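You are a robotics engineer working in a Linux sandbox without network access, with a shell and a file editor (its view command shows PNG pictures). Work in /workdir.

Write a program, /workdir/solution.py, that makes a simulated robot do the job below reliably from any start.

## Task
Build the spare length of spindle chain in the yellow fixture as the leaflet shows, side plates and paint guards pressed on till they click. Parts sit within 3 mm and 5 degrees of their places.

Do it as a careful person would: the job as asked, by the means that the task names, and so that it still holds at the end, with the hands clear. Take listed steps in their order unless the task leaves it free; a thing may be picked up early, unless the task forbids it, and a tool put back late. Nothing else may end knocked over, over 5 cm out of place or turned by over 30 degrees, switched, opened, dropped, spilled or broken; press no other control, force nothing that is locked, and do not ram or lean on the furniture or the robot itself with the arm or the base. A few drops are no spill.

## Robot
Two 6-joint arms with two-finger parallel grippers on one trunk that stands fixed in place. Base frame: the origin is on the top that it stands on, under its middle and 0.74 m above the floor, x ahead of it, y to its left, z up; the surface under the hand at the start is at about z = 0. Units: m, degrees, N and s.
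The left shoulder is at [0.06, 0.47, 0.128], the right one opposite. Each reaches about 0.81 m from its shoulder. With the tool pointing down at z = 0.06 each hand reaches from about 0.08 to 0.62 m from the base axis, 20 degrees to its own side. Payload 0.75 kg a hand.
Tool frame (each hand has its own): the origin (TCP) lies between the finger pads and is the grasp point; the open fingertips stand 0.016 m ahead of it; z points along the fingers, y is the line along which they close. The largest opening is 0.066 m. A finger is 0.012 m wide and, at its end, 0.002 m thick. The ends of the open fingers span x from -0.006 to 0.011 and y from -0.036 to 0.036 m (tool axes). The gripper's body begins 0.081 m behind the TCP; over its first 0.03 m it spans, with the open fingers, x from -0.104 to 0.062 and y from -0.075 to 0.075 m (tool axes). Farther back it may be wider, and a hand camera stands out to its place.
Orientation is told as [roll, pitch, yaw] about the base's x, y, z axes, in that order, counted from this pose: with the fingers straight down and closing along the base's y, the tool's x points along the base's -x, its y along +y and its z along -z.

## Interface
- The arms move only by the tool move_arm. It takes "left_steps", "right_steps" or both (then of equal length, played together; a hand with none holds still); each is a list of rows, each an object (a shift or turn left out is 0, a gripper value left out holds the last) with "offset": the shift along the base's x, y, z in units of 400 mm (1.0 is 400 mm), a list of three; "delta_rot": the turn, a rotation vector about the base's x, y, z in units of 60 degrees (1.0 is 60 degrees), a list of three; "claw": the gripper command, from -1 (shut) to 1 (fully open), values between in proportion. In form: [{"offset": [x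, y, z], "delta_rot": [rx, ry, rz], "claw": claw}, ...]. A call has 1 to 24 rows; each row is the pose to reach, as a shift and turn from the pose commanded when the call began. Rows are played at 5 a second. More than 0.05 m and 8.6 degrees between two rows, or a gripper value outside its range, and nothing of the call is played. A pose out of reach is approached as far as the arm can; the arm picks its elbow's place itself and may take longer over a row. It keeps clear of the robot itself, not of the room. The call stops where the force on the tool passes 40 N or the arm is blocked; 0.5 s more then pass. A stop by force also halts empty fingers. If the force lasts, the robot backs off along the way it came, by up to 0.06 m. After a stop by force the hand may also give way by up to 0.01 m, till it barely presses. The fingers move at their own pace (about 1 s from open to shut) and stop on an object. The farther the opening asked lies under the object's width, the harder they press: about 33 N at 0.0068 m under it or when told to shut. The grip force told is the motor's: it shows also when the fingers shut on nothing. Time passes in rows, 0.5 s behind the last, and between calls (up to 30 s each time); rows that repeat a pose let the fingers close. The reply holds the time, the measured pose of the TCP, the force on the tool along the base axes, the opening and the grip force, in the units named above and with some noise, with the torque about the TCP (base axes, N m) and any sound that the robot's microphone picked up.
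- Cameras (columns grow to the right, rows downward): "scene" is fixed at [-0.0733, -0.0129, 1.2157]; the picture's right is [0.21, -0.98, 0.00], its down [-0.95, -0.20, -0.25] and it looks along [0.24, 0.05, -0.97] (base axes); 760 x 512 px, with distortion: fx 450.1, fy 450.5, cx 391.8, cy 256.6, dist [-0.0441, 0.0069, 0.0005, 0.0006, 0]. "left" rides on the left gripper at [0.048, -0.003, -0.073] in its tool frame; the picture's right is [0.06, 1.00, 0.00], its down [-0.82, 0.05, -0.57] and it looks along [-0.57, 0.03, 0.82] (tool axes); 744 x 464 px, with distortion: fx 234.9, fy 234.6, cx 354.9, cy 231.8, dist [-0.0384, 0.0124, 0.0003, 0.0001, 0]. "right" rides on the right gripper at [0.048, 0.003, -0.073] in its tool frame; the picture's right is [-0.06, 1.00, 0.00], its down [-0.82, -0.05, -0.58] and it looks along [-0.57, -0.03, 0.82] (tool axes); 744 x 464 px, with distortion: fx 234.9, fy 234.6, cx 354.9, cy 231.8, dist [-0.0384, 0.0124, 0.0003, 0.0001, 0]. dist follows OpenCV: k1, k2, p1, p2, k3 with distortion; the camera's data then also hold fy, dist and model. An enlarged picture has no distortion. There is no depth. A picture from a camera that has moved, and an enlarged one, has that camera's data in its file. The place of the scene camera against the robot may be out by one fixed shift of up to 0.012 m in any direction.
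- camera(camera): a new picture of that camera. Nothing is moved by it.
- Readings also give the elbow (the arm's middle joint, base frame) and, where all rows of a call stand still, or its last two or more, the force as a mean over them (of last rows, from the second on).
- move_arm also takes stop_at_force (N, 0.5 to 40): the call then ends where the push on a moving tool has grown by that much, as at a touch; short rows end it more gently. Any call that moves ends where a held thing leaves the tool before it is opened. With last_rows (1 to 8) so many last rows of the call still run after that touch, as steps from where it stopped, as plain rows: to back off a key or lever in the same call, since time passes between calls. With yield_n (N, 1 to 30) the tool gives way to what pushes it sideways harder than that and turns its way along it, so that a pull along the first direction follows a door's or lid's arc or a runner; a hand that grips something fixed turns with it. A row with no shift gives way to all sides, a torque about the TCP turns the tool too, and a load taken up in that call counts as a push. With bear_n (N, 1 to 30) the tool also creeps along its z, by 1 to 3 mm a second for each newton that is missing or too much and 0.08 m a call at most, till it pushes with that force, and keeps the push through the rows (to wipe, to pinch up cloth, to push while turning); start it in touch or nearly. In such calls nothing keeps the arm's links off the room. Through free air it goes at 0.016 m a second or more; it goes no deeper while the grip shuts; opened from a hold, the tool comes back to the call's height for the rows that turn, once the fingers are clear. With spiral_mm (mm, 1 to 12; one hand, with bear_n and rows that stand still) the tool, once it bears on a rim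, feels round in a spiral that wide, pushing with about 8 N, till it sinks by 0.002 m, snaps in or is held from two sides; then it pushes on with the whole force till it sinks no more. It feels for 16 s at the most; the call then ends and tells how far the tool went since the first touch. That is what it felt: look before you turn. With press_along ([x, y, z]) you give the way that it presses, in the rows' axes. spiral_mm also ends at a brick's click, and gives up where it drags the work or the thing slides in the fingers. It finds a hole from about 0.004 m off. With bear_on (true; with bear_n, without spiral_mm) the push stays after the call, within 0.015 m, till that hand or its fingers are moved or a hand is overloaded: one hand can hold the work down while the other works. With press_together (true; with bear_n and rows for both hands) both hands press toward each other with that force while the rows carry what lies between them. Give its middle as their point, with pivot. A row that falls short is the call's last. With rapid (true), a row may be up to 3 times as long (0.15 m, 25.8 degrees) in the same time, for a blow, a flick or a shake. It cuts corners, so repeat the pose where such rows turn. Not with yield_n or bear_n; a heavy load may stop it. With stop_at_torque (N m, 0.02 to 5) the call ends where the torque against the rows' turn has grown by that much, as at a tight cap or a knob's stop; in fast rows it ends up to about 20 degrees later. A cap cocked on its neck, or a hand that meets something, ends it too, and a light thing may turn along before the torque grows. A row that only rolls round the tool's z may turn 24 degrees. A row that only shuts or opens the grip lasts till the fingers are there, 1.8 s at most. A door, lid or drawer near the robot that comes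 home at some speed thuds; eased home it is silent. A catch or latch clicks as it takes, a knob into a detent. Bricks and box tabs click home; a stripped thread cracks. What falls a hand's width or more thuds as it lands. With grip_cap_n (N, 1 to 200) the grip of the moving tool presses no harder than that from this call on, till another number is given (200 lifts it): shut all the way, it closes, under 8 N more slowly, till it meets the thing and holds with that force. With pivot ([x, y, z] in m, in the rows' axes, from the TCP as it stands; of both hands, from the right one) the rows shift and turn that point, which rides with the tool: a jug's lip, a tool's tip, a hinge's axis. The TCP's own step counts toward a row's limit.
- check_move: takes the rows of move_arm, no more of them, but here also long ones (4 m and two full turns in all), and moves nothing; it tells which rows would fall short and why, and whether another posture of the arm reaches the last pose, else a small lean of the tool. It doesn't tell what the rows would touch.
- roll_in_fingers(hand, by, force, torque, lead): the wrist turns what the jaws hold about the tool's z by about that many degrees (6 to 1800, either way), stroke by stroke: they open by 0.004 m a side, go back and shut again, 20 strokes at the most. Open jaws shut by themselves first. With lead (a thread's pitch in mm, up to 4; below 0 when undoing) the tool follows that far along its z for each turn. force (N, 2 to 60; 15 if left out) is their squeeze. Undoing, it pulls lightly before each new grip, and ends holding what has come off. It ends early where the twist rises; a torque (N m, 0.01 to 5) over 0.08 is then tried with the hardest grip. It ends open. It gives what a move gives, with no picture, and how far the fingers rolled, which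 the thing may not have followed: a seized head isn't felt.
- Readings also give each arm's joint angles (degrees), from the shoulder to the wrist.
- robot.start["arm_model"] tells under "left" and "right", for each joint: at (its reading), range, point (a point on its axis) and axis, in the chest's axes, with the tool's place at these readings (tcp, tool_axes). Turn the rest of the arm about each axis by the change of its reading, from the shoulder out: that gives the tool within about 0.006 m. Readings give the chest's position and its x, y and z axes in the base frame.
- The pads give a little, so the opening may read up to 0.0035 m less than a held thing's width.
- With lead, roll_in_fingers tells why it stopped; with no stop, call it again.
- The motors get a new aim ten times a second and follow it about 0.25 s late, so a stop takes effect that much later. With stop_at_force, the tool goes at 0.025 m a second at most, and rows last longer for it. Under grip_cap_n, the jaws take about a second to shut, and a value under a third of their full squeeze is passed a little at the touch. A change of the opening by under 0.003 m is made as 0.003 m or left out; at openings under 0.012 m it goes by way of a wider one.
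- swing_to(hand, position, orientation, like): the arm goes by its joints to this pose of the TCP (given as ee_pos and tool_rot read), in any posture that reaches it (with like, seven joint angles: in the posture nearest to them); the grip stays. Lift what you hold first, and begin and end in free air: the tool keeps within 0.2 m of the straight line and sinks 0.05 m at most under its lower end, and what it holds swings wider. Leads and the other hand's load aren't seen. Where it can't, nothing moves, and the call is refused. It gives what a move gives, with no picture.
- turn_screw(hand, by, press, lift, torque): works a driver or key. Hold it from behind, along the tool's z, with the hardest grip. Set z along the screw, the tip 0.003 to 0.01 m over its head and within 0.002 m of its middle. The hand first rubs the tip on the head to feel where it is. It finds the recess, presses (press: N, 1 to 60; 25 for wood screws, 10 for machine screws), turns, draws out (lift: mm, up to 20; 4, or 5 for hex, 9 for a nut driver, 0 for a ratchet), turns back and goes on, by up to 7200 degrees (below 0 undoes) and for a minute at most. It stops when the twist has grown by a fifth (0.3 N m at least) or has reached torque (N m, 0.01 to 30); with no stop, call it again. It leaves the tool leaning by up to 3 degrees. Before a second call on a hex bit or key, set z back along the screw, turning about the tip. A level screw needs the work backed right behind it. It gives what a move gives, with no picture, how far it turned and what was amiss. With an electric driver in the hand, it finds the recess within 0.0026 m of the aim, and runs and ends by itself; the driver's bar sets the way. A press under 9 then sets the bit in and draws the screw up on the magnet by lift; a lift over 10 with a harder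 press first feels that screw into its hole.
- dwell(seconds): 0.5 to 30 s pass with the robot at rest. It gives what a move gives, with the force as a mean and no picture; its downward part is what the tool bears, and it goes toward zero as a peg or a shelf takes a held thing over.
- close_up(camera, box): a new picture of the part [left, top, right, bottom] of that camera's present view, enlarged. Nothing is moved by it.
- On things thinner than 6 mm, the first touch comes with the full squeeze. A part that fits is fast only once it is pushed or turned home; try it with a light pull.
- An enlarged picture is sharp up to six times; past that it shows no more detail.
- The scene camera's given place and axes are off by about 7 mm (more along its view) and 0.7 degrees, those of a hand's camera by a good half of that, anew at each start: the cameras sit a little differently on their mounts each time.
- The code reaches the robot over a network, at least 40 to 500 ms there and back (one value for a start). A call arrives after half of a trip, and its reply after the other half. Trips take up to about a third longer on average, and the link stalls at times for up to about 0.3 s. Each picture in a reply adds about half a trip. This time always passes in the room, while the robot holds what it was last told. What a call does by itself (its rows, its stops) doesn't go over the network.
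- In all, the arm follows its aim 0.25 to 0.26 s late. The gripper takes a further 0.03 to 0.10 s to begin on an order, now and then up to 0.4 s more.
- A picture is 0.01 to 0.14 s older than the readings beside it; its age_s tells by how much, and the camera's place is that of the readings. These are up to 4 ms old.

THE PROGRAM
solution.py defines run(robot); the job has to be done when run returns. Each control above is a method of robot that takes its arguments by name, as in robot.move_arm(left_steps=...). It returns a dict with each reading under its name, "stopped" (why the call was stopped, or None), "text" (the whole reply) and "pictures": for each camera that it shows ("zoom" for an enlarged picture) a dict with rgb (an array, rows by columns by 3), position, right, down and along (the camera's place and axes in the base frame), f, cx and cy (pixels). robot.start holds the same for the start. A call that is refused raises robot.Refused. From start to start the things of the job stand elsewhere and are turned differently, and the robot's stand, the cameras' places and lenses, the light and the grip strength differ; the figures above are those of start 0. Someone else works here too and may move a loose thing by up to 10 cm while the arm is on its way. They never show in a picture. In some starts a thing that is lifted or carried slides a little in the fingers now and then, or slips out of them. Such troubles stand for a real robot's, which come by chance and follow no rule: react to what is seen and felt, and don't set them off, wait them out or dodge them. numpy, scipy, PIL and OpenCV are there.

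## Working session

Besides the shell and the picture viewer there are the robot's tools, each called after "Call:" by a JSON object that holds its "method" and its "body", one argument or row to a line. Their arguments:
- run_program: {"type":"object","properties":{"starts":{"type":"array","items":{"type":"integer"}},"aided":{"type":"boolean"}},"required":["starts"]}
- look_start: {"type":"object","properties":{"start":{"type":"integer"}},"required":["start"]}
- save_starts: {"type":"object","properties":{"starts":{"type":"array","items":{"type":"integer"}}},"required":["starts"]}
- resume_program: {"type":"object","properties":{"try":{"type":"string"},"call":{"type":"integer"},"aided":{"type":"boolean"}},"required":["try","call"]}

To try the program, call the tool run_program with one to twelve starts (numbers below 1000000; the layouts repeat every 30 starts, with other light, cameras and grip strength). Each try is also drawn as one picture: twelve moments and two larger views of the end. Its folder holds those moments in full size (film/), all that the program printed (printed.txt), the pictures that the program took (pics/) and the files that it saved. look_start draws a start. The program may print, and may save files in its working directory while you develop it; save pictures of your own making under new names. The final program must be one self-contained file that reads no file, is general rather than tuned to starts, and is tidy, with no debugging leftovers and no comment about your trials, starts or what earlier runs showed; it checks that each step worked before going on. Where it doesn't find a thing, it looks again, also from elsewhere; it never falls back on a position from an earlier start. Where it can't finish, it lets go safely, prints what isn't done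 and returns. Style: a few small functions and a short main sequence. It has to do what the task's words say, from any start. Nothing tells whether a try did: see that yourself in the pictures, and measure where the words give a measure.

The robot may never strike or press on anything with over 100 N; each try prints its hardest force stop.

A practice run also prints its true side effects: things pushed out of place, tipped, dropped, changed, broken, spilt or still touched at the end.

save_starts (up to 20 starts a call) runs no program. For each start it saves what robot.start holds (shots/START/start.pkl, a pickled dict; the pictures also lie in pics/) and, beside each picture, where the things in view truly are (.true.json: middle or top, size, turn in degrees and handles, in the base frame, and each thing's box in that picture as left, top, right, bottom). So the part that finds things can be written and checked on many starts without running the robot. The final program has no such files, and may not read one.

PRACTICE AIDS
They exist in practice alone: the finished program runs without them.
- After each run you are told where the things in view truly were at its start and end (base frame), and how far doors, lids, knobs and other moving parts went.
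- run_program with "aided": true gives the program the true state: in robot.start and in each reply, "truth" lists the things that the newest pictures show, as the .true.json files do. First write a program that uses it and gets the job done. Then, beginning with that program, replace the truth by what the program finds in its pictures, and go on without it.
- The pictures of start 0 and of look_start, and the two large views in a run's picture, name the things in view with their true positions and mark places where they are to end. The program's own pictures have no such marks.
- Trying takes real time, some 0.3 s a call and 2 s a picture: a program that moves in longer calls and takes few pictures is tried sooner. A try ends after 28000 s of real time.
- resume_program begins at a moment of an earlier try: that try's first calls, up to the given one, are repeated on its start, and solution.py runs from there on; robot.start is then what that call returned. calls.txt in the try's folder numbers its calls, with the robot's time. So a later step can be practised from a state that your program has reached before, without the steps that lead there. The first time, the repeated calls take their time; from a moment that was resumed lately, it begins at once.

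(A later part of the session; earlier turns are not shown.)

```bash
cd /workdir && cat src/d_hand.py src/e_plan.py src/f_cell.py
```

```text
from c_see import *
# ---------------------------------------------------------------- moving an arm

OPEN = 0.066
# Expected errors of an arm: joint zeros, give per newton metre, the camera's place and turn on its mount.
ARM_SPREAD = np.r_[np.array([1.5, 1.5, 1.5, 4, 4, 4]) * DEG, np.array([1e-3, .15, .2, 1, 1, 1e-3]) * DEG, [0.1 * MM] * 3, [0.4 * DEG] * 3]


class Hand:
    """One arm. Poses and joint angles are true ones unless they are called read or aimed."""

    def __init__(self, robot, side):
        self.robot, self.side = robot, side
        self.shoulder = np.array([0.06, 0.47 if side == 'left' else -0.47, 0.128])
        self.errors, self.shift, self.lag = np.zeros(18), np.zeros(3), np.zeros(6)
        self.held, self.in_hand, self.aim, self.clicked = None, None, None, False
        self.note(robot.start)
        self.told_mount = inv(chain(self.shoulder, self.read)[-1]) @ camera_pose(robot.start['pictures'][side])
        self.wide = View(robot.start['pictures'][side], self)

    def note(self, reply):
        turn = Rotation.from_euler('xyz', reply[self.side + '_tool_rot'], degrees=True).as_rotvec()
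        self.read = joints_for(self.shoulder, pose(reply[self.side + '_ee_pos'], turn) @ DOWN)
        self.gap, self.reply = reply[self.side + '_finger_gap'], reply
        self.clicked |= any(sound in str(reply.get('heard')) for sound in ('snap', 'click'))

    def true(self, read, errors=None):
        errors = self.errors if errors is None else errors
        return read + errors[..., :6] + errors[..., 6:12] * loads(read)

    def mount(self, errors=None):
        """The camera in the tool's frame; its errors turn it about the fingertips, which it is set by."""
        errors = self.errors if errors is None else errors
        tips = pose(16 * MM * Z)
        return tips @ pose(self.shift + errors[..., 12:15], errors[..., 15:]) @ inv(tips) @ self.told_mount

    def camera(self, read, errors=None):
        return chain(self.shoulder, self.true(read, errors))[-1] @ self.mount(errors)

    def tool(self):
        return chain(self.shoulder, self.true(self.read))[-1]

    def joints(self):
        return self.true(self.read)

    def play(self, path, gap=None, **options):
        """Follows rows of joint angles, aiming past sag and friction."""
        reads, ways = path + path - self.true(path), [np.zeros(6)]
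        reads += path - self.true(reads)
        for step in np.diff(reads, axis=0, prepend=[self.read]):
            ways.append((ways[-1] + step / (0.05 * DEG)).clip(-1, 1))
        self.follow(reads - SAG * loads(reads) + (FRICTION + GEARING * abs(loads(reads))) * ways[1:] - self.lag, gap, **options)

    def follow(self, aims, gap=None, **options):
        """Sends rows of aimed joint angles. A stop is trouble unless one was asked for."""
        if self.aim is None:
            self.sync()
        aims = spaced(self.shoulder, np.r_[[self.aim], aims])
        for first in range(0, len(aims), 24):
            base, rows = chain(self.shoulder, self.aim)[-1], chain(self.shoulder, aims[first:first + 24])[-1]
            self.send([{'offset': list((T[:3, 3] - base[:3, 3]) / 0.4), 'delta_rot': list(twist(T @ inv(base))[3:] / (60 * DEG)), **claw(gap)}
                       for T in rows], **options)
            self.aim = aims[first:first + 24][-1]
            if self.reply['stopped']:
                self.aim = None
                if options:
                    return
                raise Trouble(f"the {self.side} arm stopped: {self.reply['stopped']}")

    def send(self, rows, **options):
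        self.note(self.robot.move_arm(**{self.side + '_steps': rows}, **options))

    def feel_in(self):
        """Bears down lightly and feels round for the way in."""
        self.send([{}] * 3, bear_n=5, press_along=[0, 0, -1], spiral_mm=2.5)
        self.aim = None

    def force(self):  #DEV
        return np.array(self.reply[self.side + '_ft_force'])  #DEV

    def sync(self):
        """Makes sure of the pose that rows count from, by naming it outright."""
        aim = self.read - SAG * loads(self.read)
        T = chain(self.shoulder, aim)[-1]
        turn = Rotation.from_matrix((T @ inv(DOWN))[:3, :3]).as_euler('xyz', degrees=True)
        self.note(self.robot.swing_to(hand=self.side, position=list(T[:3, 3]), orientation=list(turn)))
        self.aim = aim

    def line(self, goal, pace=0.02, **options):
        """Moves the tool straight to the goal, by about pace a row at most."""
        start = self.tool()
        step = twist(inv(start) @ goal)
        share = eased(max(norm(step[:3]) / pace, norm(step[3:]) / (5 * DEG)))[:, None]
        self.play(joints_for(self.shoulder, start @ pose(share * step[:3], share * step[3:])), **options)

    def lift(self, height, pace=0.012, **options):
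        self.line(raised(self.tool(), height), pace, **options)

    def part(self):
        """The pose of what the fingers hold."""
        return self.tool() @ self.in_hand

    def miss(self, goal, point):
        """How far a point of the tool's frame is from where the goal puts it."""
        return apply(self.tool(), point) - apply(goal, point)

    def settle(self, goal, point=np.zeros(3), within=1 * MM):
        """Comes down on the goal, the same way each time, till a point of the tool's frame is near enough."""
        q = joints_for(self.shoulder, goal)
        back = joints_for(self.shoulder, raised(goal, 8 * MM)) - q
        back = np.copysign(np.maximum(abs(back), 0.35 * DEG), back)
        for k in range(10):
            self.play(q + np.outer([1, 1, 1, 0.6, 0.3, 0.1, 0, 0, 0], back))
            note('  settle', miss=self.miss(goal, point) * 1000, q=(self.joints() - q) / DEG * 10)  #DEV
            if norm(self.miss(goal, point) * (1, 1, 0.3)) < within * (1 + k / 16):
                break
            self.lag = (self.lag + max(0.3, 0.8 - 0.2 * k) * (self.joints() - q)).clip(-2 * DEG, 2 * DEG)

    def set_gap(self, gap):
        """Opens or shuts the fingers while the arm stands."""
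        self.send([claw(gap)])
        self.aim = None if self.reply['stopped'] else self.aim

    def look(self, points=None):
        """A picture, enlarged about the points if some are given."""
        if points is None:
            return View(self.robot.camera(camera=self.side)['pictures'][self.side], self)
        pixels = self.wide.project(apply(inv(self.camera(self.read)), points))
        low, high = pixels.min(0).clip(0, self.wide.size), pixels.max(0).clip(0, self.wide.size)
        half = self.wide.size * np.clip(((high - low) / self.wide.size).max(), 0.2, 0.8) / 2
        middle = np.clip((low + high) / 2, half, self.wide.size - half)
        return View(self.robot.close_up(camera=self.side, box=[*(middle - half), *(middle + half)])['pictures']['zoom'], self, True)


def claw(gap):
    return {} if gap is None else {'claw': float(np.clip(2 * gap / OPEN - 1, -1, 1))}


def eased(rows):
    """Shares of a way for a move of so many full rows, with a soft start and a softer end."""
    for n in range(1, 200):
        speeds = np.minimum(1, np.minimum((np.arange(n) + 1) / 2, ((n - np.arange(n)) / 3.5) ** 1.5))
        if speeds.sum() >= rows:
            break
    return np.cumsum(speeds) / speeds.sum()


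def strides(shoulder, path):
    """The steps along a path of joint angles, in units of the longest row."""
    T = chain(shoulder, path)[-1]
    steps = twist(inv(T[:-1]) @ T[1:])
    return np.maximum(norm(steps[:, :3], axis=1) / 0.048, norm(steps[:, 3:], axis=1) / (8.3 * DEG))


def spaced(shoulder, path):
    """The path after its first row, with rows put in where a step is too long."""
    while (steps := strides(shoulder, path)).max() >= 1:
        path = np.concatenate([path[:1]] + [np.linspace(a, b, int(n) + 2)[1:] for a, b, n in zip(path, path[1:], steps)])
    return path[1:]
from d_hand import *
# ---------------------------------------------------------------- keeping clear

LOWEST = np.array([-170, -60, -58, -110, 12, -172]) * DEG
HIGHEST = np.array([170, 68, 75, 110, 120, 172]) * DEG
RANDOM = np.random.default_rng(0)


def patch(a, b, c, d, across, along):
    """Balls (x, y, z, radius) that fill the patch between the rows a-b and c-d, given in mm."""
    return np.linspace(np.linspace(a, b, across), np.linspace(c, d, across), along).reshape(-1, 4) * MM


def row(a, b, count):
    return np.linspace(a, b, count) * MM


FINGER_BALLS = np.r_[patch((-2, .8, 14.7, 1.3), (6, .8, 14.7, 1.3), (-8, 8, -15, 6), (7, 9.5, -15, 7), 3, 7),
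                     patch((-11, 10, -27, 8), (11, 11, -27, 9), (-17, 13, -60, 12), (19, 13, -52, 13), 3, 3)]
BODY_BALLS = np.r_[patch((-10, -60, -94, 25), (10, -60, -94, 25), (-10, 60, -94, 25), (10, 60, -94, 25), 2, 6),
                   row((52, 0, -79, 18), (30, 0, -95, 16), 2), row((-88, 0, -113, 35), (0, 0, -130, 33), 3)]
WRIST_BALLS = row((0, 0, -165, 32), (0, 0, -200, 34), 2)
FOREARM_BALLS = row((0, 0, 0, 42), (240, 0, 0, 32), 6)
UPPER_BALLS = row((0, 0, 150, 32), (0, 0, 300, 38), 4)

TOP = [(np.eye(4), np.array([(300, 0, -101, 900, 1200, 100, 1)]) * MM)]
# The wall to the left, the feet of the arms and the camera's pole.
ROOM = [(np.eye(4), np.array([(300, 671, 400, 900, 100, 500, 1), (0, 0, 20, 0, 0, 45, 52)]
                             + [(60, y, 0, 0, 0, 80, 75) for y in (-470, 470)]
                             + [(60, y, -60, 0, 0, 0, 125) for y in (-470, 470)]) * MM),
        (pose(0.08 * Z, -17 * DEG * Y), np.array([(0, 0, 250, 0, 0, 250, 38)]) * MM)]
# What may stand on the table before it has been looked at.
UNSEEN = [(np.eye(4), np.array([(300, 0, 0, 400, 900, 100, 1), (550, 0, 0, 200, 900, 175, 1)]) * MM),
          (pose(0.45 * X), LEAFLET.boxes * (1, 1, 1, 1, 5, 1, 1))]


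class Obstacles:
    """Rounded boxes, from pairs of a pose and the boxes in it."""

    def __init__(self, groups):
        backs = np.concatenate([inv(T @ pose(boxes[:, :3])) for T, boxes in groups])
        sizes = np.concatenate([boxes[:, 3:] for _, boxes in groups]).astype(np.float32)
        self.backs, self.half, self.rounding = backs[:, :3].transpose(1, 2, 0).astype(np.float32), sizes[:, :3].T, sizes[:, 3]

    def distance(self, points):
        points = np.concatenate([points, np.ones_like(points[..., :1])], -1).astype(np.float32)
        squares = sum(np.maximum(abs(points @ self.backs[k]) - self.half[k], 0) ** 2 for k in range(3))
        return (np.sqrt(squares) - self.rounding).min(-1)

    def room(self, balls):
        return (self.distance(balls[..., :3]) - balls[..., 3]).min(-1)


def arm_boxes(hand):
    links = chain(hand.shoulder, hand.joints())
    return [(links[k], np.array(boxes) * MM) for k, boxes in
            ((1, [(0, 0, 150, 0, 0, 150, 45)]), (2, [(150, 0, 0, 150, 0, 0, 45)]), (6, [(-20, 0, -90, 60, 45, 80, 35)]))]


def balls_of(kind, T):
    """Balls that fill a thing's boxes at the pose T."""
    balls = []
    for box in kind.boxes:
        radius = max(box[6], 3 * MM)
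        ticks = [np.linspace(c - h, c + h, int(np.ceil(1.3 * h / radius)) + 1) for c, h in zip(box[:3], box[3:6])]
        balls += [(*apply(T, point), radius) for point in np.stack(np.meshgrid(*ticks), -1).reshape(-1, 3)]
    return np.array(balls)


def clearance(hand, obstacles, q, gap, load=np.zeros((0, 4))):
    """The least distance of arm, hand and load from the obstacles and from one another, for each row of q."""
    links, finger = chain(hand.shoulder, q), FINGER_BALLS + (0, gap / 2, 0, 0)
    groups = [(6, BODY_BALLS), (2, FOREARM_BALLS), (1, UPPER_BALLS), (6, np.r_[WRIST_BALLS, finger, finger * (1, -1, 1, 1), load])]
    places = [(links[k][:, None, :3, :3] @ balls[:, :3, None])[..., 0] + links[k][:, None, :3, 3] for k, balls in groups]
    outer = obstacles.distance(np.concatenate(places, 1)) - np.concatenate([balls[:, 3] for _, balls in groups])
    own = norm(places[0][:, :, None] - places[1][:, None], axis=3) - BODY_BALLS[:, 3, None] - FOREARM_BALLS[:, 3]
    return np.minimum(outer.min(1), own.min((1, 2)) + 0.01)


def hidden(hand, obstacles, tool, point):
    """Whether something stands in the camera's line of sight to the point, or close behind it."""
    eye = apply(tool, hand.mount()[:3, 3])
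    line = point + np.outer(np.r_[-0.7:-0.2:0.04, 0.25:1:0.06], point - eye)
    return bool((obstacles.distance(line) < 2 * MM)[line[:, 2] > 0.07].any())


def strain(q):
    """How awkward postures are, a nearly straight arm most of all; infinite outside the range that is used."""
    room = np.minimum(q - LOWEST, HIGHEST - q)
    return np.where((room > 0).all(-1), np.exp(-room.clip(0) / (12 * DEG)) @ (0.6, 0.6, 3, 0.6, 0.6, 0.6), np.inf)


def find_path(hand, obstacles, goal, gap, load):
    """Rows of joint angles on a smooth, clear curve from where the arm is to the goal."""
    start = hand.joints()

    def curve(bend):
        return lambda t: start + np.outer(t, goal - start) + 3 * np.outer(t * (1 - t) ** 2, bend[0]) + 3 * np.outer(t * t * (1 - t), bend[1])

    ends = clearance(hand, obstacles, np.array([start, goal]), gap, load) - 0.002
    for margin, size in product((0.012, 0.008, 0.004), np.linspace(0, 1, 300)):
        bend = [0.9 * size ** 0.6 * (RANDOM.uniform(0.2, 1) * np.array([0, -1, 0, 0, 0.7, 0]) + RANDOM.normal(size=6) * (.3, .1, .4, .5, .4, .8))
                + sign * (goal - start) / 3 * RANDOM.choice([0, 1]) for sign in (-1, 1)]
        path = curve(bend)
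        q = path(np.linspace(0, 1, 20))
        if size and ((q < np.minimum(LOWEST, start) - 2 * DEG) | (q > np.maximum(HIGHEST, start) + 2 * DEG)).any():
            continue
        for count in (12, int(strides(hand.shoulder, q).sum() * 8) + 12):
            t = np.linspace(0, 1, count)
            gone = np.r_[0, np.cumsum(strides(hand.shoulder, path(t)))] * 0.048
            needed = margin * np.minimum(1, np.minimum(ends[0] / margin + 12 * gone, ends[1] / margin + 12 * (gone[-1] - gone)))
            if (clearance(hand, obstacles, path(t), gap, load) < needed).any():
                break
        else:
            return path(np.interp(eased(gone[-1] / 0.044) * gone[-1], gone, t))
    raise Trouble(f'no clear way for the {hand.side} arm')
from e_plan import *
# ---------------------------------------------------------------- the work place

# Tool places, turns about the vertical and tilts from which the table is looked over; the first is the arm's rest.
VIEWPOINTS = {'left': [((0.31, 0.38, 0.26), 0, 0), ((0.26, 0.14, 0.25), 0, -12), ((0.20, 0.20, 0.25), 180, 5), ((0.27, 0.15, 0.21), -90, 10),
                       ((0.37, 0.22, 0.25), 0, 0), ((0.26, 0.22, 0.24), 80, -15)],
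              'right': [((0.30, -0.47, 0.26), 0, 0), ((0.27, -0.10, 0.25), 0, -12), ((0.20, -0.12, 0.25), 180, 5), ((0.27, -0.13, 0.21), 90, 10),
                        ((0.40, -0.12, 0.26), 0, 12)]}
SIGHTING_FLOOR = np.diag(np.square([0.3 * MM] * 3 + [0.1 * DEG] * 3))


def tool_pose(place, yaw, tilt):
    return pose(place, yaw * DEG * Z) @ pose(turn=-tilt * DEG * Y) @ DOWN


class Thing:
    """seat is a part's pose on the fixture once it has been set in; it is loose till nothing more is to be done to it."""

    def __init__(self, kind, T):
        self.kind, self.pose, self.seat, self.loose = kind, T, None, True

    def middle(self):
        return apply(self.pose, self.kind.middle)


class Cell:
    """The robot and what is known of the things around it.

    vacated lists the kinds and poses of parts that are gone from there, upset the kinds of which one was lost.
    doubt grows while a step keeps failing, and lets chance into the choice of a way."""

    def __init__(self, robot):
        self.hands = [Hand(robot, side) for side in ('left', 'right')]
        self.fixture, self.things, self.sightings, self.fences, self.border = None, [], [], [], None
        self.vacated, self.upset, self.doubt = [], [], 0.0

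    def other(self, hand):
        return self.hands[hand is self.hands[0]]

    def all(self, kind):
        return [thing for thing in self.things if thing.kind is kind]

    def free(self, kind):
        return [thing for thing in self.all(kind) if thing.seat is None]

    def seated(self):
        return [thing for thing in self.things if thing.seat is not None]

    def missing(self):
        return [kind for kind in NEEDED if len(self.all(kind)) < NEEDED[kind]]

    def lose(self, thing):
        self.things.remove(thing)
        self.vacated.append((thing.kind, thing.pose))
        self.upset.append(thing.kind)

    def seats(self, step):
        """The poses that a step of the leaflet has still to fill."""
        taken = [thing.seat[0, 3] for thing in self.all(step.kind) if thing.seat is not None]
        return [self.fixture.pose @ pose((u * MM, 0, step.height * MM)) for u in step.places if all(abs(u * MM - t) > 0.01 for t in taken)]

    def cover(self):
        """The tall things, which may hide others."""
        return [(thing.kind.solids, thing.pose) for thing in self.things if thing.kind in SPINDLES]

    def standing(self, without=()):
        """The boxes of all that stands on the table."""
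        return ROOM + self.fences + [(thing.pose, thing.kind.boxes) for thing in self.things if thing not in without]

    def obstacles(self, hand, without=None, arms=True):
        unseen = [] if all(self.all(kind) for kind in STANDS) else UNSEEN
        return Obstacles(TOP + self.standing((without, hand.held)) + unseen + (arm_boxes(self.other(hand)) if arms else []))

    def move(self, hand, goal, gap=None):
        """Takes the tool to the goal on a clear way, the other arm having gone to its rest."""
        self.rest(self.other(hand))
        self.travel(hand, goal, gap)

    def resting(self, hand):
        return norm(hand.miss(tool_pose(*VIEWPOINTS[hand.side][0]), np.zeros(3))) < 0.05

    def rest(self, hand):
        if not self.resting(hand):
            self.travel(hand, tool_pose(*VIEWPOINTS[hand.side][0]))

    def travel(self, hand, goal, gap=None):
        hand.lag = np.zeros(6)
        slid = [hand.in_hand, hand.in_hand @ pose(-0.015 * Z)] if hand.held else []
        load = np.concatenate([np.zeros((0, 4))] + [balls_of(hand.held.kind, T) for T in slid])
        hand.play(find_path(hand, self.obstacles(hand), joints_for(hand.shoulder, goal), max(hand.gap, gap or 0), load), gap)

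    def sight(self, view, T, weight):
        """Notes where a view shows the fixture."""
        self.sightings.append((view.hand, view.joints, inv(view.camera()) @ T, inv(inv(weight + 1e-3 * np.eye(6)) + SIGHTING_FLOOR)))

    def calibrate(self, rounds=3):
        """Finds the arms' errors and the fixture's place that explain all sightings best."""
        x = np.r_[twist(self.fixture.pose)[[0, 1, 5]], self.hands[0].errors, self.hands[1].errors]
        prior = np.diag(np.r_[0.0, 0, 0, ARM_SPREAD ** -2, ARM_SPREAD ** -2])
        for _ in range(rounds):
            trials = x + 1e-6 * np.eye(len(x) + 1, len(x), -1)
            fixtures, A, b = pose(trials[:, :3] * (1, 1, 0), trials[:, :3] * Z), prior.copy(), -prior @ x
            for hand, read, seen, weight in self.sightings:
                errors = np.split(trials[:, 3:], 2, axis=1)[self.hands.index(hand)]
                misses = twist(inv(hand.camera(read, errors) @ seen) @ fixtures)
                J, W = (misses[1:] - misses[0]).T * 1e6, weight / (1 + misses[0] @ weight @ misses[0] / 12)
                A, b = A + J.T @ W @ J, b - J.T @ W @ misses[0]
            x = x + np.linalg.solve(A, b)
        self.fixture.pose = pose(x[:3] * (1, 1, 0), x[:3] * Z)
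        self.hands[0].errors, self.hands[1].errors = np.split(x[3:], 2)
        for thing in self.seated():
            thing.pose = self.fixture.pose @ thing.seat


def find_fingertips(hand):
    """Sets where the camera sits on the hand from a picture of the open fingers."""
    view = hand.look(apply(hand.tool(), np.array([(0, -50, 16), (0, 50, 16), (25, 0, 16), (-15, 0, 0)]) * MM))
    fingers, view.fingers, tool = view.fingers, [], view.camera() @ inv(hand.mount())
    T, score, _ = fit([view], fingers, tool, [4 * MM] * 3 + [1e-4] * 3, np.array([12, 6, 3, 1]) * MM)
    hand.shift = hand.shift - (inv(tool) @ T)[:3, 3]
    return score
```

```bash
cd /workdir && cat src/g_find.py src/h_take.py
```

```text
from f_cell import *
# ---------------------------------------------------------------- finding things

LEVEL = np.array([10 * MM, 10 * MM, 1 * MM, 0.01, 0.01, 0.3])


def nearest_turn(kind, T, like):
    """Of the poses that look the same as T, the one nearest to like."""
    options = T @ kind.turns
    return options[norm(twist(inv(like) @ options)[:, 3:], axis=1).argmin()]


def area(x_low, x_high, y_low, y_high):
    return (TABLE[..., 0] > x_low) & (TABLE[..., 0] < x_high) & (TABLE[..., 1] > y_low) & (TABLE[..., 1] < y_high)


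def register(cell, views):
    """Finds the fixture in the views, and by it the errors of the arms."""
    known = len(cell.sightings)
    for view in views:
        guesses = [cell.fixture.pose] if cell.fixture else []
        if not any(sighting[0] is view.hand for sighting in cell.sightings):
            guesses += matches(top_view([view], 12 * MM), FIXTURE, np.eye(4), area(0.1, 0.42, -0.2, 0.3), 2)
        fits = [fit([view], FIXTURE.solids, T, [0.02] * 3 + [0.06] * 3, np.array([20, 12, 6, 3]) * MM) for T in guesses]
        T, score, weight = max(fits, key=lambda found: found[1], default=(None, 0, None))
        if score > 0.55:
            cell.fixture = cell.fixture or Thing(FIXTURE, T)
            cell.sight(view, nearest_turn(FIXTURE, T, cell.fixture.pose), weight)
            cell.calibrate()
    if cell.fixture:
        del cell.sightings[known:]
        for view in views:
            T, score, weight = fit([view], FIXTURE.solids, cell.fixture.pose, [0.005] * 3 + [0.02] * 3, np.array([8, 4, 2]) * MM)
            if score > 0.55:
                cell.sight(view, T, weight)
        cell.calibrate()


def examine(views, kind, T, cover=()):
    """Lays a thing that rests near T on the views; returns its pose and how good the match is, up to 1."""
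    good = [view for view in views if view.shows(apply(inv(view.camera()) @ T, kind.points)).mean() > 0.3
            and norm(view.camera()[:3, 3] - T[:3, 3]) < 2.2 * view.camera()[2, 3]]
    T, score, _ = fit(good, kind.solids, T, LEVEL, np.array([9, 5, 2]) * MM, cover, level_frame(kind, T))
    colour = score - agreement(good, BLACK_SPINDLE, T, cover) if kind is SILVER_SPINDLE else agreement(good, kind, T, cover)
    return T, (score + colour) / 2 * (1 if len(good) > 1 else 0.85)


def free_cells(cell):
    """The cells of the table that are ours and on which nothing known stands."""
    free = Obstacles(cell.standing()).distance(TABLE[::2, ::2] + 10 * MM * Z) > 4 * MM
    return free.repeat(2, 0).repeat(2, 1)[:len(TABLE), :TABLE.shape[1]] & (TABLE[..., 1] > cell.border - 0.02)


def find_border(cell, top):
    """Fences off what lies beyond the yellow line to the right."""
    yellow = top[..., 2].mean(0) * (TABLE[0, :, 1] < -0.15)
    cell.border = TABLE[0, yellow.argmax(), 1] if yellow.max() > 0.25 else TABLE[0, 0, 1]
    boxes = np.array([(450, -125, 0, 270, 100, 25, 1), (450, -150, 0, 270, 100, 95, 1), (620, -150, 0, 120, 100, 260, 1)])
    cell.fences = [(pose(cell.border * Y), boxes * MM)]


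def find_stand(cell, views, top, kind, allowed, before):
    """Adds the rack, the tray or the leaflet; if the views do not show it, it stays where it was known before."""
    found = [examine(views, kind, T, cell.cover()) for T in before + matches(top, kind, np.eye(4), allowed & free_cells(cell), 3)]
    for T, _ in sorted(found, key=lambda match: -match[1])[:1]:
        found += [examine(views, kind, T @ pose(way * np.ptp(kind.points, axis=0) / 15), cell.cover()) for way in (X, -X, Y, -Y)]
    T, quality = max(found + [(T, 0.36) for T in before], key=lambda match: match[1], default=(None, 0))
    if quality > 0.35:
        cell.things.append(Thing(kind, T))
        cell.things[-1].quality = quality  #DEV


def slots(cell):
    """The kinds and poses of the parts that the tray and the rack may hold."""
    return ([(SIDE_PLATE, tray.pose @ pose((0, v * MM, 20 * MM))) for tray in cell.all(TRAY) for v in TRAY_ROWS]
            + [(kind, rack.pose @ pose((u * MM, 0, 10 * MM))) for rack in cell.all(RACK) for u in RACK_PEGS for kind in SPINDLES])


def claimed(cell, thing):
    """Whether a known part is already where the thing would be."""
    loose = [other for kind in NEEDED for other in cell.free(kind)]
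    room = Obstacles(ROOM + [(other.pose, other.kind.boxes) for other in loose]).room(balls_of(thing.kind, thing.pose))
    return room < -3 * MM or any(norm(other.middle() - thing.middle()) < 0.012 for other in loose + cell.all(thing.kind))


def find_parts(cell, views, likely, possible):
    """Adds the parts that the views show near the guesses, the best matches first, till their numbers are full.

    Likely places need less evidence, and places that a part was seen to have left need more."""
    found = []
    for k, (kind, guess) in enumerate(likely + possible):
        if kind in cell.missing():
            T, quality = examine(views, kind, guess, cell.cover())
            left = any(other is kind and norm(apply(T, kind.middle) - apply(was, kind.middle)) < 0.015 for other, was in cell.vacated)
            found.append((kind, T, quality + 0.12 * (k < len(likely)) - 0.12 * left))
    cell.found = getattr(cell, 'found', []) + found  #DEV
    for kind, T, quality in sorted(found, key=lambda match: -match[2]):
        if quality > 0.42 and kind in cell.missing() and not claimed(cell, Thing(kind, T)):
            cell.things.append(Thing(kind, T))
            cell.things[-1].quality = quality  #DEV


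def take_stock(cell, views):
    """Finds all anew that is not yet on the fixture."""
    top, known = top_view(views, 5 * MM), [(thing.kind, thing.pose) for thing in cell.things if thing.seat is None]
    if cell.border is None:
        find_border(cell, top)
    cell.things = [cell.fixture] + cell.seated()
    for kind, allowed in zip(STANDS, (area(0.2, 0.7, -1, 1), area(0, 0.5, -1, 1), area(0.4, 0.7, -0.2, 0.55))):
        find_stand(cell, views, top, kind, allowed, [T for other, T in known if other is kind])
    find_parts(cell, views, [slot for slot in slots(cell) if slot[0] not in cell.upset], [])
    free = free_cells(cell)
    guesses = cell.vacated[-2:] + [(step.kind, T) for step in LEAFLET_STEPS if step.kind in cell.upset for T in cell.seats(step)]
    for kind in cell.missing():
        allowed = free & ((abs(TABLE[..., 1] - cell.border) > 0.012) | (kind is not SIDE_PLATE))
        rests = kind.rests if kind in cell.upset else kind.rests[:kind in (PIN_LINK, ROLLER_LINK, GUARD)]
        guesses += [(kind, T) for rest in rests for T in matches(top, kind, rest, allowed, 10)]
    find_parts(cell, views, known + [slot for slot in slots(cell) if slot[0] in cell.upset], guesses)
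    return top  #DEV


def look_over(cell, hand, scatter):
    """Pictures from the hand's viewpoints, shifted by up to scatter and raised where something stands in the way."""
    views = []
    for place, yaw, tilt in VIEWPOINTS[hand.side][1:] + VIEWPOINTS[hand.side][:hand.side == 'left']:
        shifts = scatter * RANDOM.uniform(-1, 1, (20, 3))
        goals = np.array([tool_pose(np.add(place, (dx, dy, 0.004 * k)), yaw + 500 * turn, tilt) for k, (dx, dy, turn) in enumerate(shifts)])
        q = joints_for(hand.shoulder, goals)
        good = np.isfinite(strain(q)) & (clearance(hand, cell.obstacles(hand, arms=False), q, OPEN) > 0.015)
        if good.any():
            cell.move(hand, goals[good][0], OPEN)
            if not hand.shift.any():
                find_fingertips(hand)
            views.append(hand.look())
    return views


def survey(cell):
    """Looks the table over, and again from elsewhere if something is not found."""
    views = []
    for again in (bool(cell.fixture), True):
        views += [view for hand in cell.hands for view in look_over(cell, hand, 0.06 * again)]
        if not all(any(sighting[0] is hand for sighting in cell.sightings) for hand in cell.hands):
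            register(cell, views)
        if cell.fixture:
            take_stock(cell, views)
            note('stock', [(thing.kind.name[:3], *np.round(thing.middle() * 1000).astype(int).tolist(), round(float(getattr(thing, 'quality', 0)), 2)) for thing in cell.things if thing.seat is None])  #DEV
            dump((cell, views), 'survey%d.pkl' % cell.hands[0].robot.n)  #DEV
            if not cell.missing() and all(cell.all(kind) for kind in STANDS):
                return
from g_find import *
# ---------------------------------------------------------------- taking a part

AWKWARD = 6.0
IN_FINGERS = np.array([2 * MM, 0.7 * MM, 2 * MM, 0.03, 0.06, 0.03])


def efforts(cell, hand, thing, poses, tool, gap):
    """How awkward, tight and blind it is to bring the tool down on a thing at each of the poses; infinite where it can't be done.

    Also returns, for each pose, the one that looks alike and is the easiest."""
    options = np.array(poses)[:, None] @ thing.kind.turns
    tools, heights = options @ tool, np.array([0, 0.012, 0.03, thing.kind.rise])
    level = (abs(tools[..., 2, 1]) < (0.135 if len(thing.kind.turns) > 2 else 0.5)) & (tools[..., 2, 2] < 0.1)
    costs, least, best = np.full(level.shape, np.inf), np.full(len(poses), np.inf), options[:, 0].copy()
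    costs[level] = strain(joints_for(hand.shoulder, raised(tools[level], heights[:, None]))).max(0) + 6 * abs(tools[level][:, 2, 1])
    if np.isfinite(costs).any():
        obstacles = cell.obstacles(hand, thing, arms=False)
        for i, k in zip(*np.unravel_index(costs.argsort(None), costs.shape)):
            if costs[i, k] + 0.1 < least[i]:
                room = clearance(hand, obstacles, joints_for(hand.shoulder, raised(tools[i, k], heights)), gap).min()
                cost = costs[i, k] + 3 * np.exp(-room / (3 * MM)) + 1.5 * hidden(hand, obstacles, tools[i, k], options[i, k, :3, 3])
                if cost < least[i] and room > 0.5 * MM:
                    least[i], best[i] = cost, options[i, k]
    return least, best


class Plan:
    """Which hand takes a thing with which hold, and the poses of the thing at the start and at the goal."""

    def __init__(self, cost=np.inf, thing=None, hand=None, hold=None, start=None, goal=None):
        self.cost, self.thing, self.hand, self.hold, self.start, self.goal = cost, thing, hand, hold, start, goal


def best_plan(cell, things, goals, holds, onward=0.0):
    """The easiest way to bring one of the things to one of the goals; onward adds a cost for each goal."""
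    best = Plan()
    for hold, hand, thing in product(sorted(holds, key=lambda hold: hold.cost), cell.hands, things):
        liking = hold.cost + cell.doubt * RANDOM.uniform(-0.5, 0.5)
        if liking + np.min(onward) < best.cost:
            (taking,), (start,) = efforts(cell, hand, thing, [thing.pose], hold.tool, hold.opening)
            if liking + taking + np.min(onward) < best.cost:
                setting, ends = efforts(cell, hand, thing, goals, hold.tool, hold.opening)
                costs = liking + taking + setting + onward
                if costs.min() < best.cost:
                    best = Plan(costs.min(), thing, hand, hold, start, ends[costs.argmin()])
    return best


def free_places(cell, thing, rests, count=120):
    """Poses chosen by chance in which the thing could rest on the table, clear of all else."""
    places = RANDOM.uniform((0.08, cell.border + 0.04, 0), (0.45, 0.4, 0), (10 * count, 3))
    poses = pose(places, np.outer(RANDOM.uniform(-np.pi, np.pi, len(places)), Z)) @ np.array(rests)[RANDOM.integers(len(rests), size=len(places))]
    balls, ground = balls_of(thing.kind, np.eye(4)), Obstacles(cell.standing([thing]))
    rooms = np.array([ground.room(np.c_[apply(T, balls[:, :3]), balls[:, 3]]) for T in poses])
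    return poses[rooms > min(0.02, rooms.max() / 2)][:count]


def find_detour(cell, later, thing, goals, limit):
    """A plan to lay a thing where it can be taken to one of the goals at a cost under the limit, once the cell is as it will be later."""
    kind = thing.kind
    places = free_places(cell, thing, [np.eye(4)] if kind in SPINDLES else kind.rests[:1])
    ways = [(hold.cost + efforts(later, hand, thing, goals, hold.tool, hold.opening)[0].min(), hand, hold)
            for hand, hold in product(cell.hands, kind.holds) if hold.sink or kind is not SIDE_PLATE]
    onward = np.min([cost + efforts(later, hand, thing, places, hold.tool, hold.opening)[0]
                     for cost, hand, hold in sorted(ways, key=lambda way: way[0])[:4]], axis=0)
    best = onward.argsort()[:25]
    return best_plan(cell, [thing], places[best], kind.holds + kind.spare, np.where(onward < limit, onward, np.inf)[best])


def around(kind, T, margin):
    return np.concatenate([apply(T, kind.points) + d * margin for d in (X, -X, Y, -Y)])


def spot(hand, thing, widely, spread, cover=()):
    """Sets the pose of a thing that should be near from a close picture, and tells whether it is there."""
    view = hand.look(around(thing.kind, thing.pose, (16 if widely else 5) * MM))
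    T, score, _ = best_fit([view], thing.kind.solids, nearby(thing.pose, (9 if widely else 3) * MM), spread,
                           np.array((7, 4, 2, 1) if widely else (3, 1.5, 1)) * MM, cover, level_frame(thing.kind, thing.pose))
    note('spot', thing.kind.name, score, view=view, items=[(thing.kind, T)], step=six(inv(thing.pose) @ T))  #DEV
    thing.pose = T if score > 0.3 else thing.pose
    return score > 0.3


def take(cell, plan):
    """Looks at the thing from above and from close by, grips it and lifts it."""
    hand, thing, hold, kind = plan.hand, plan.thing, plan.hold, plan.thing.kind
    note('TAKE', kind.name, hand.side, (kind.holds + kind.spare).index(hold), plan.cost, thing.middle() * 1000, plan.goal[:3, 3] * 1000)  #DEV
    thing.pose = plan.start
    cell.move(hand, raised(thing.pose @ hold.tool, kind.rise), hold.opening)
    for widely, heights in ((True, (kind.rise - 0.004, 0.012)), (False, (-hold.sink,))):
        if not spot(hand, thing, widely, [5 * MM, 5 * MM, 2 * MM, 0.01, 0.01, 0.1]):
            give_up(cell, plan, f'a {kind.name} is not where it was')
        for height in heights:
            hand.line(raised(thing.pose @ hold.tool, height), 0.012)
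    hand.set_gap(0)
    note('gripped', hand.gap * 1000, miss=six(inv(thing.pose @ hold.tool) @ hand.tool()), F=hand.force())  #DEV
    if not hold.width - 4.5 * MM < hand.gap < hold.width + 2 * MM:
        hand.set_gap(hold.opening)
        give_up(cell, plan, f'the fingers missed a {kind.name}')
    hand.held, hand.in_hand = thing, inv(hand.tool()) @ thing.pose
    hand.in_hand[1, 3] -= apply(hand.in_hand, hold.contact)[1]
    cell.vacated.append((kind, thing.pose))
    hand.lift(kind.rise)
    note('lifted', hand.gap * 1000)  #DEV


def give_up(cell, plan, why):
    """Draws the open fingers back from a thing, which has to be found anew."""
    plan.hand.line(raised(plan.thing.pose @ plan.hold.tool, plan.thing.kind.rise), 0.012)
    cell.lose(plan.thing)
    raise Trouble(why)


def let_go(hand):
    thing, hand.held = hand.held, None
    thing.pose = hand.tool() @ hand.in_hand
    hand.set_gap(hand.gap + 9 * MM)
    hand.lift(thing.kind.rise)


def lay_down(cell, hand, goal, drop=0.0):
    """Lays what the hand holds on the table; where the fingers stand out below it, it is let go that much higher."""
    thing = hand.held
    cell.move(hand, raised(goal, drop + thing.kind.rise) @ inv(hand.in_hand))
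    find_in_fingers(hand, hand.look(around(thing.kind, hand.part(), 0.02)), (), True)
    hand.line(raised(goal, drop + 8 * MM) @ inv(hand.in_hand), 0.012)
    hand.line(raised(goal, drop - 2 * MM) @ inv(hand.in_hand), 0.004)
    note('laid', F=hand.force(), off=six(inv(goal) @ hand.part()))  #DEV
    let_go(hand)
    thing.pose = goal


def put_away(cell, hand):
    """Lays what the hand holds on the table wherever that is the easiest."""
    for drop in (0.0, 0.008, 0.02):
        places = raised(free_places(cell, hand.held, hand.held.kind.rests), drop)
        costs, places = efforts(cell, hand, hand.held, places, inv(hand.in_hand), hand.gap + 9 * MM)
        if costs.min() < np.inf:
            return lay_down(cell, hand, raised(places[costs.argmin()], -drop), drop)
    raise Trouble(f'no place to lay a {hand.held.kind.name} down')


def find_in_fingers(hand, view, cover, widely):
    """Sets the pose of the held part in the fingers, in which it may have slid or turned."""
    if hand.gap < 2 * MM:
        raise Trouble(f'a {hand.held.kind.name} has slipped out of the fingers')
    tool, kind, tips = hand.tool(), hand.held.kind, hand.tool() @ pose(10 * MM * Z)
    guesses = [hand.part()]
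    if widely:
        guesses += [raised(hand.part(), -drop * MM) for drop in (7, 16, 25, 34)[:4 if kind in SPINDLES else 1]]
        guesses += [tips @ pose(turn=turn * DEG * Y) @ inv(tips) @ hand.part() for turn in (-14, 14)]
    spread, reach = IN_FINGERS * (1 + widely), np.array((6, 3, 1.5, 1) if widely else (3, 1.5, 1)) * MM
    T, score, _ = best_fit([view], kind.solids, guesses, spread, reach, cover, inv(hand.part()) @ tips)
    note('  in fingers', score, six(inv(tool) @ T @ inv(hand.in_hand)), hand.gap * 1000)  #DEV
    if score > 0.28:
        hand.in_hand = inv(tool) @ T
    elif not widely:
        find_in_fingers(hand, view, cover, True)
```

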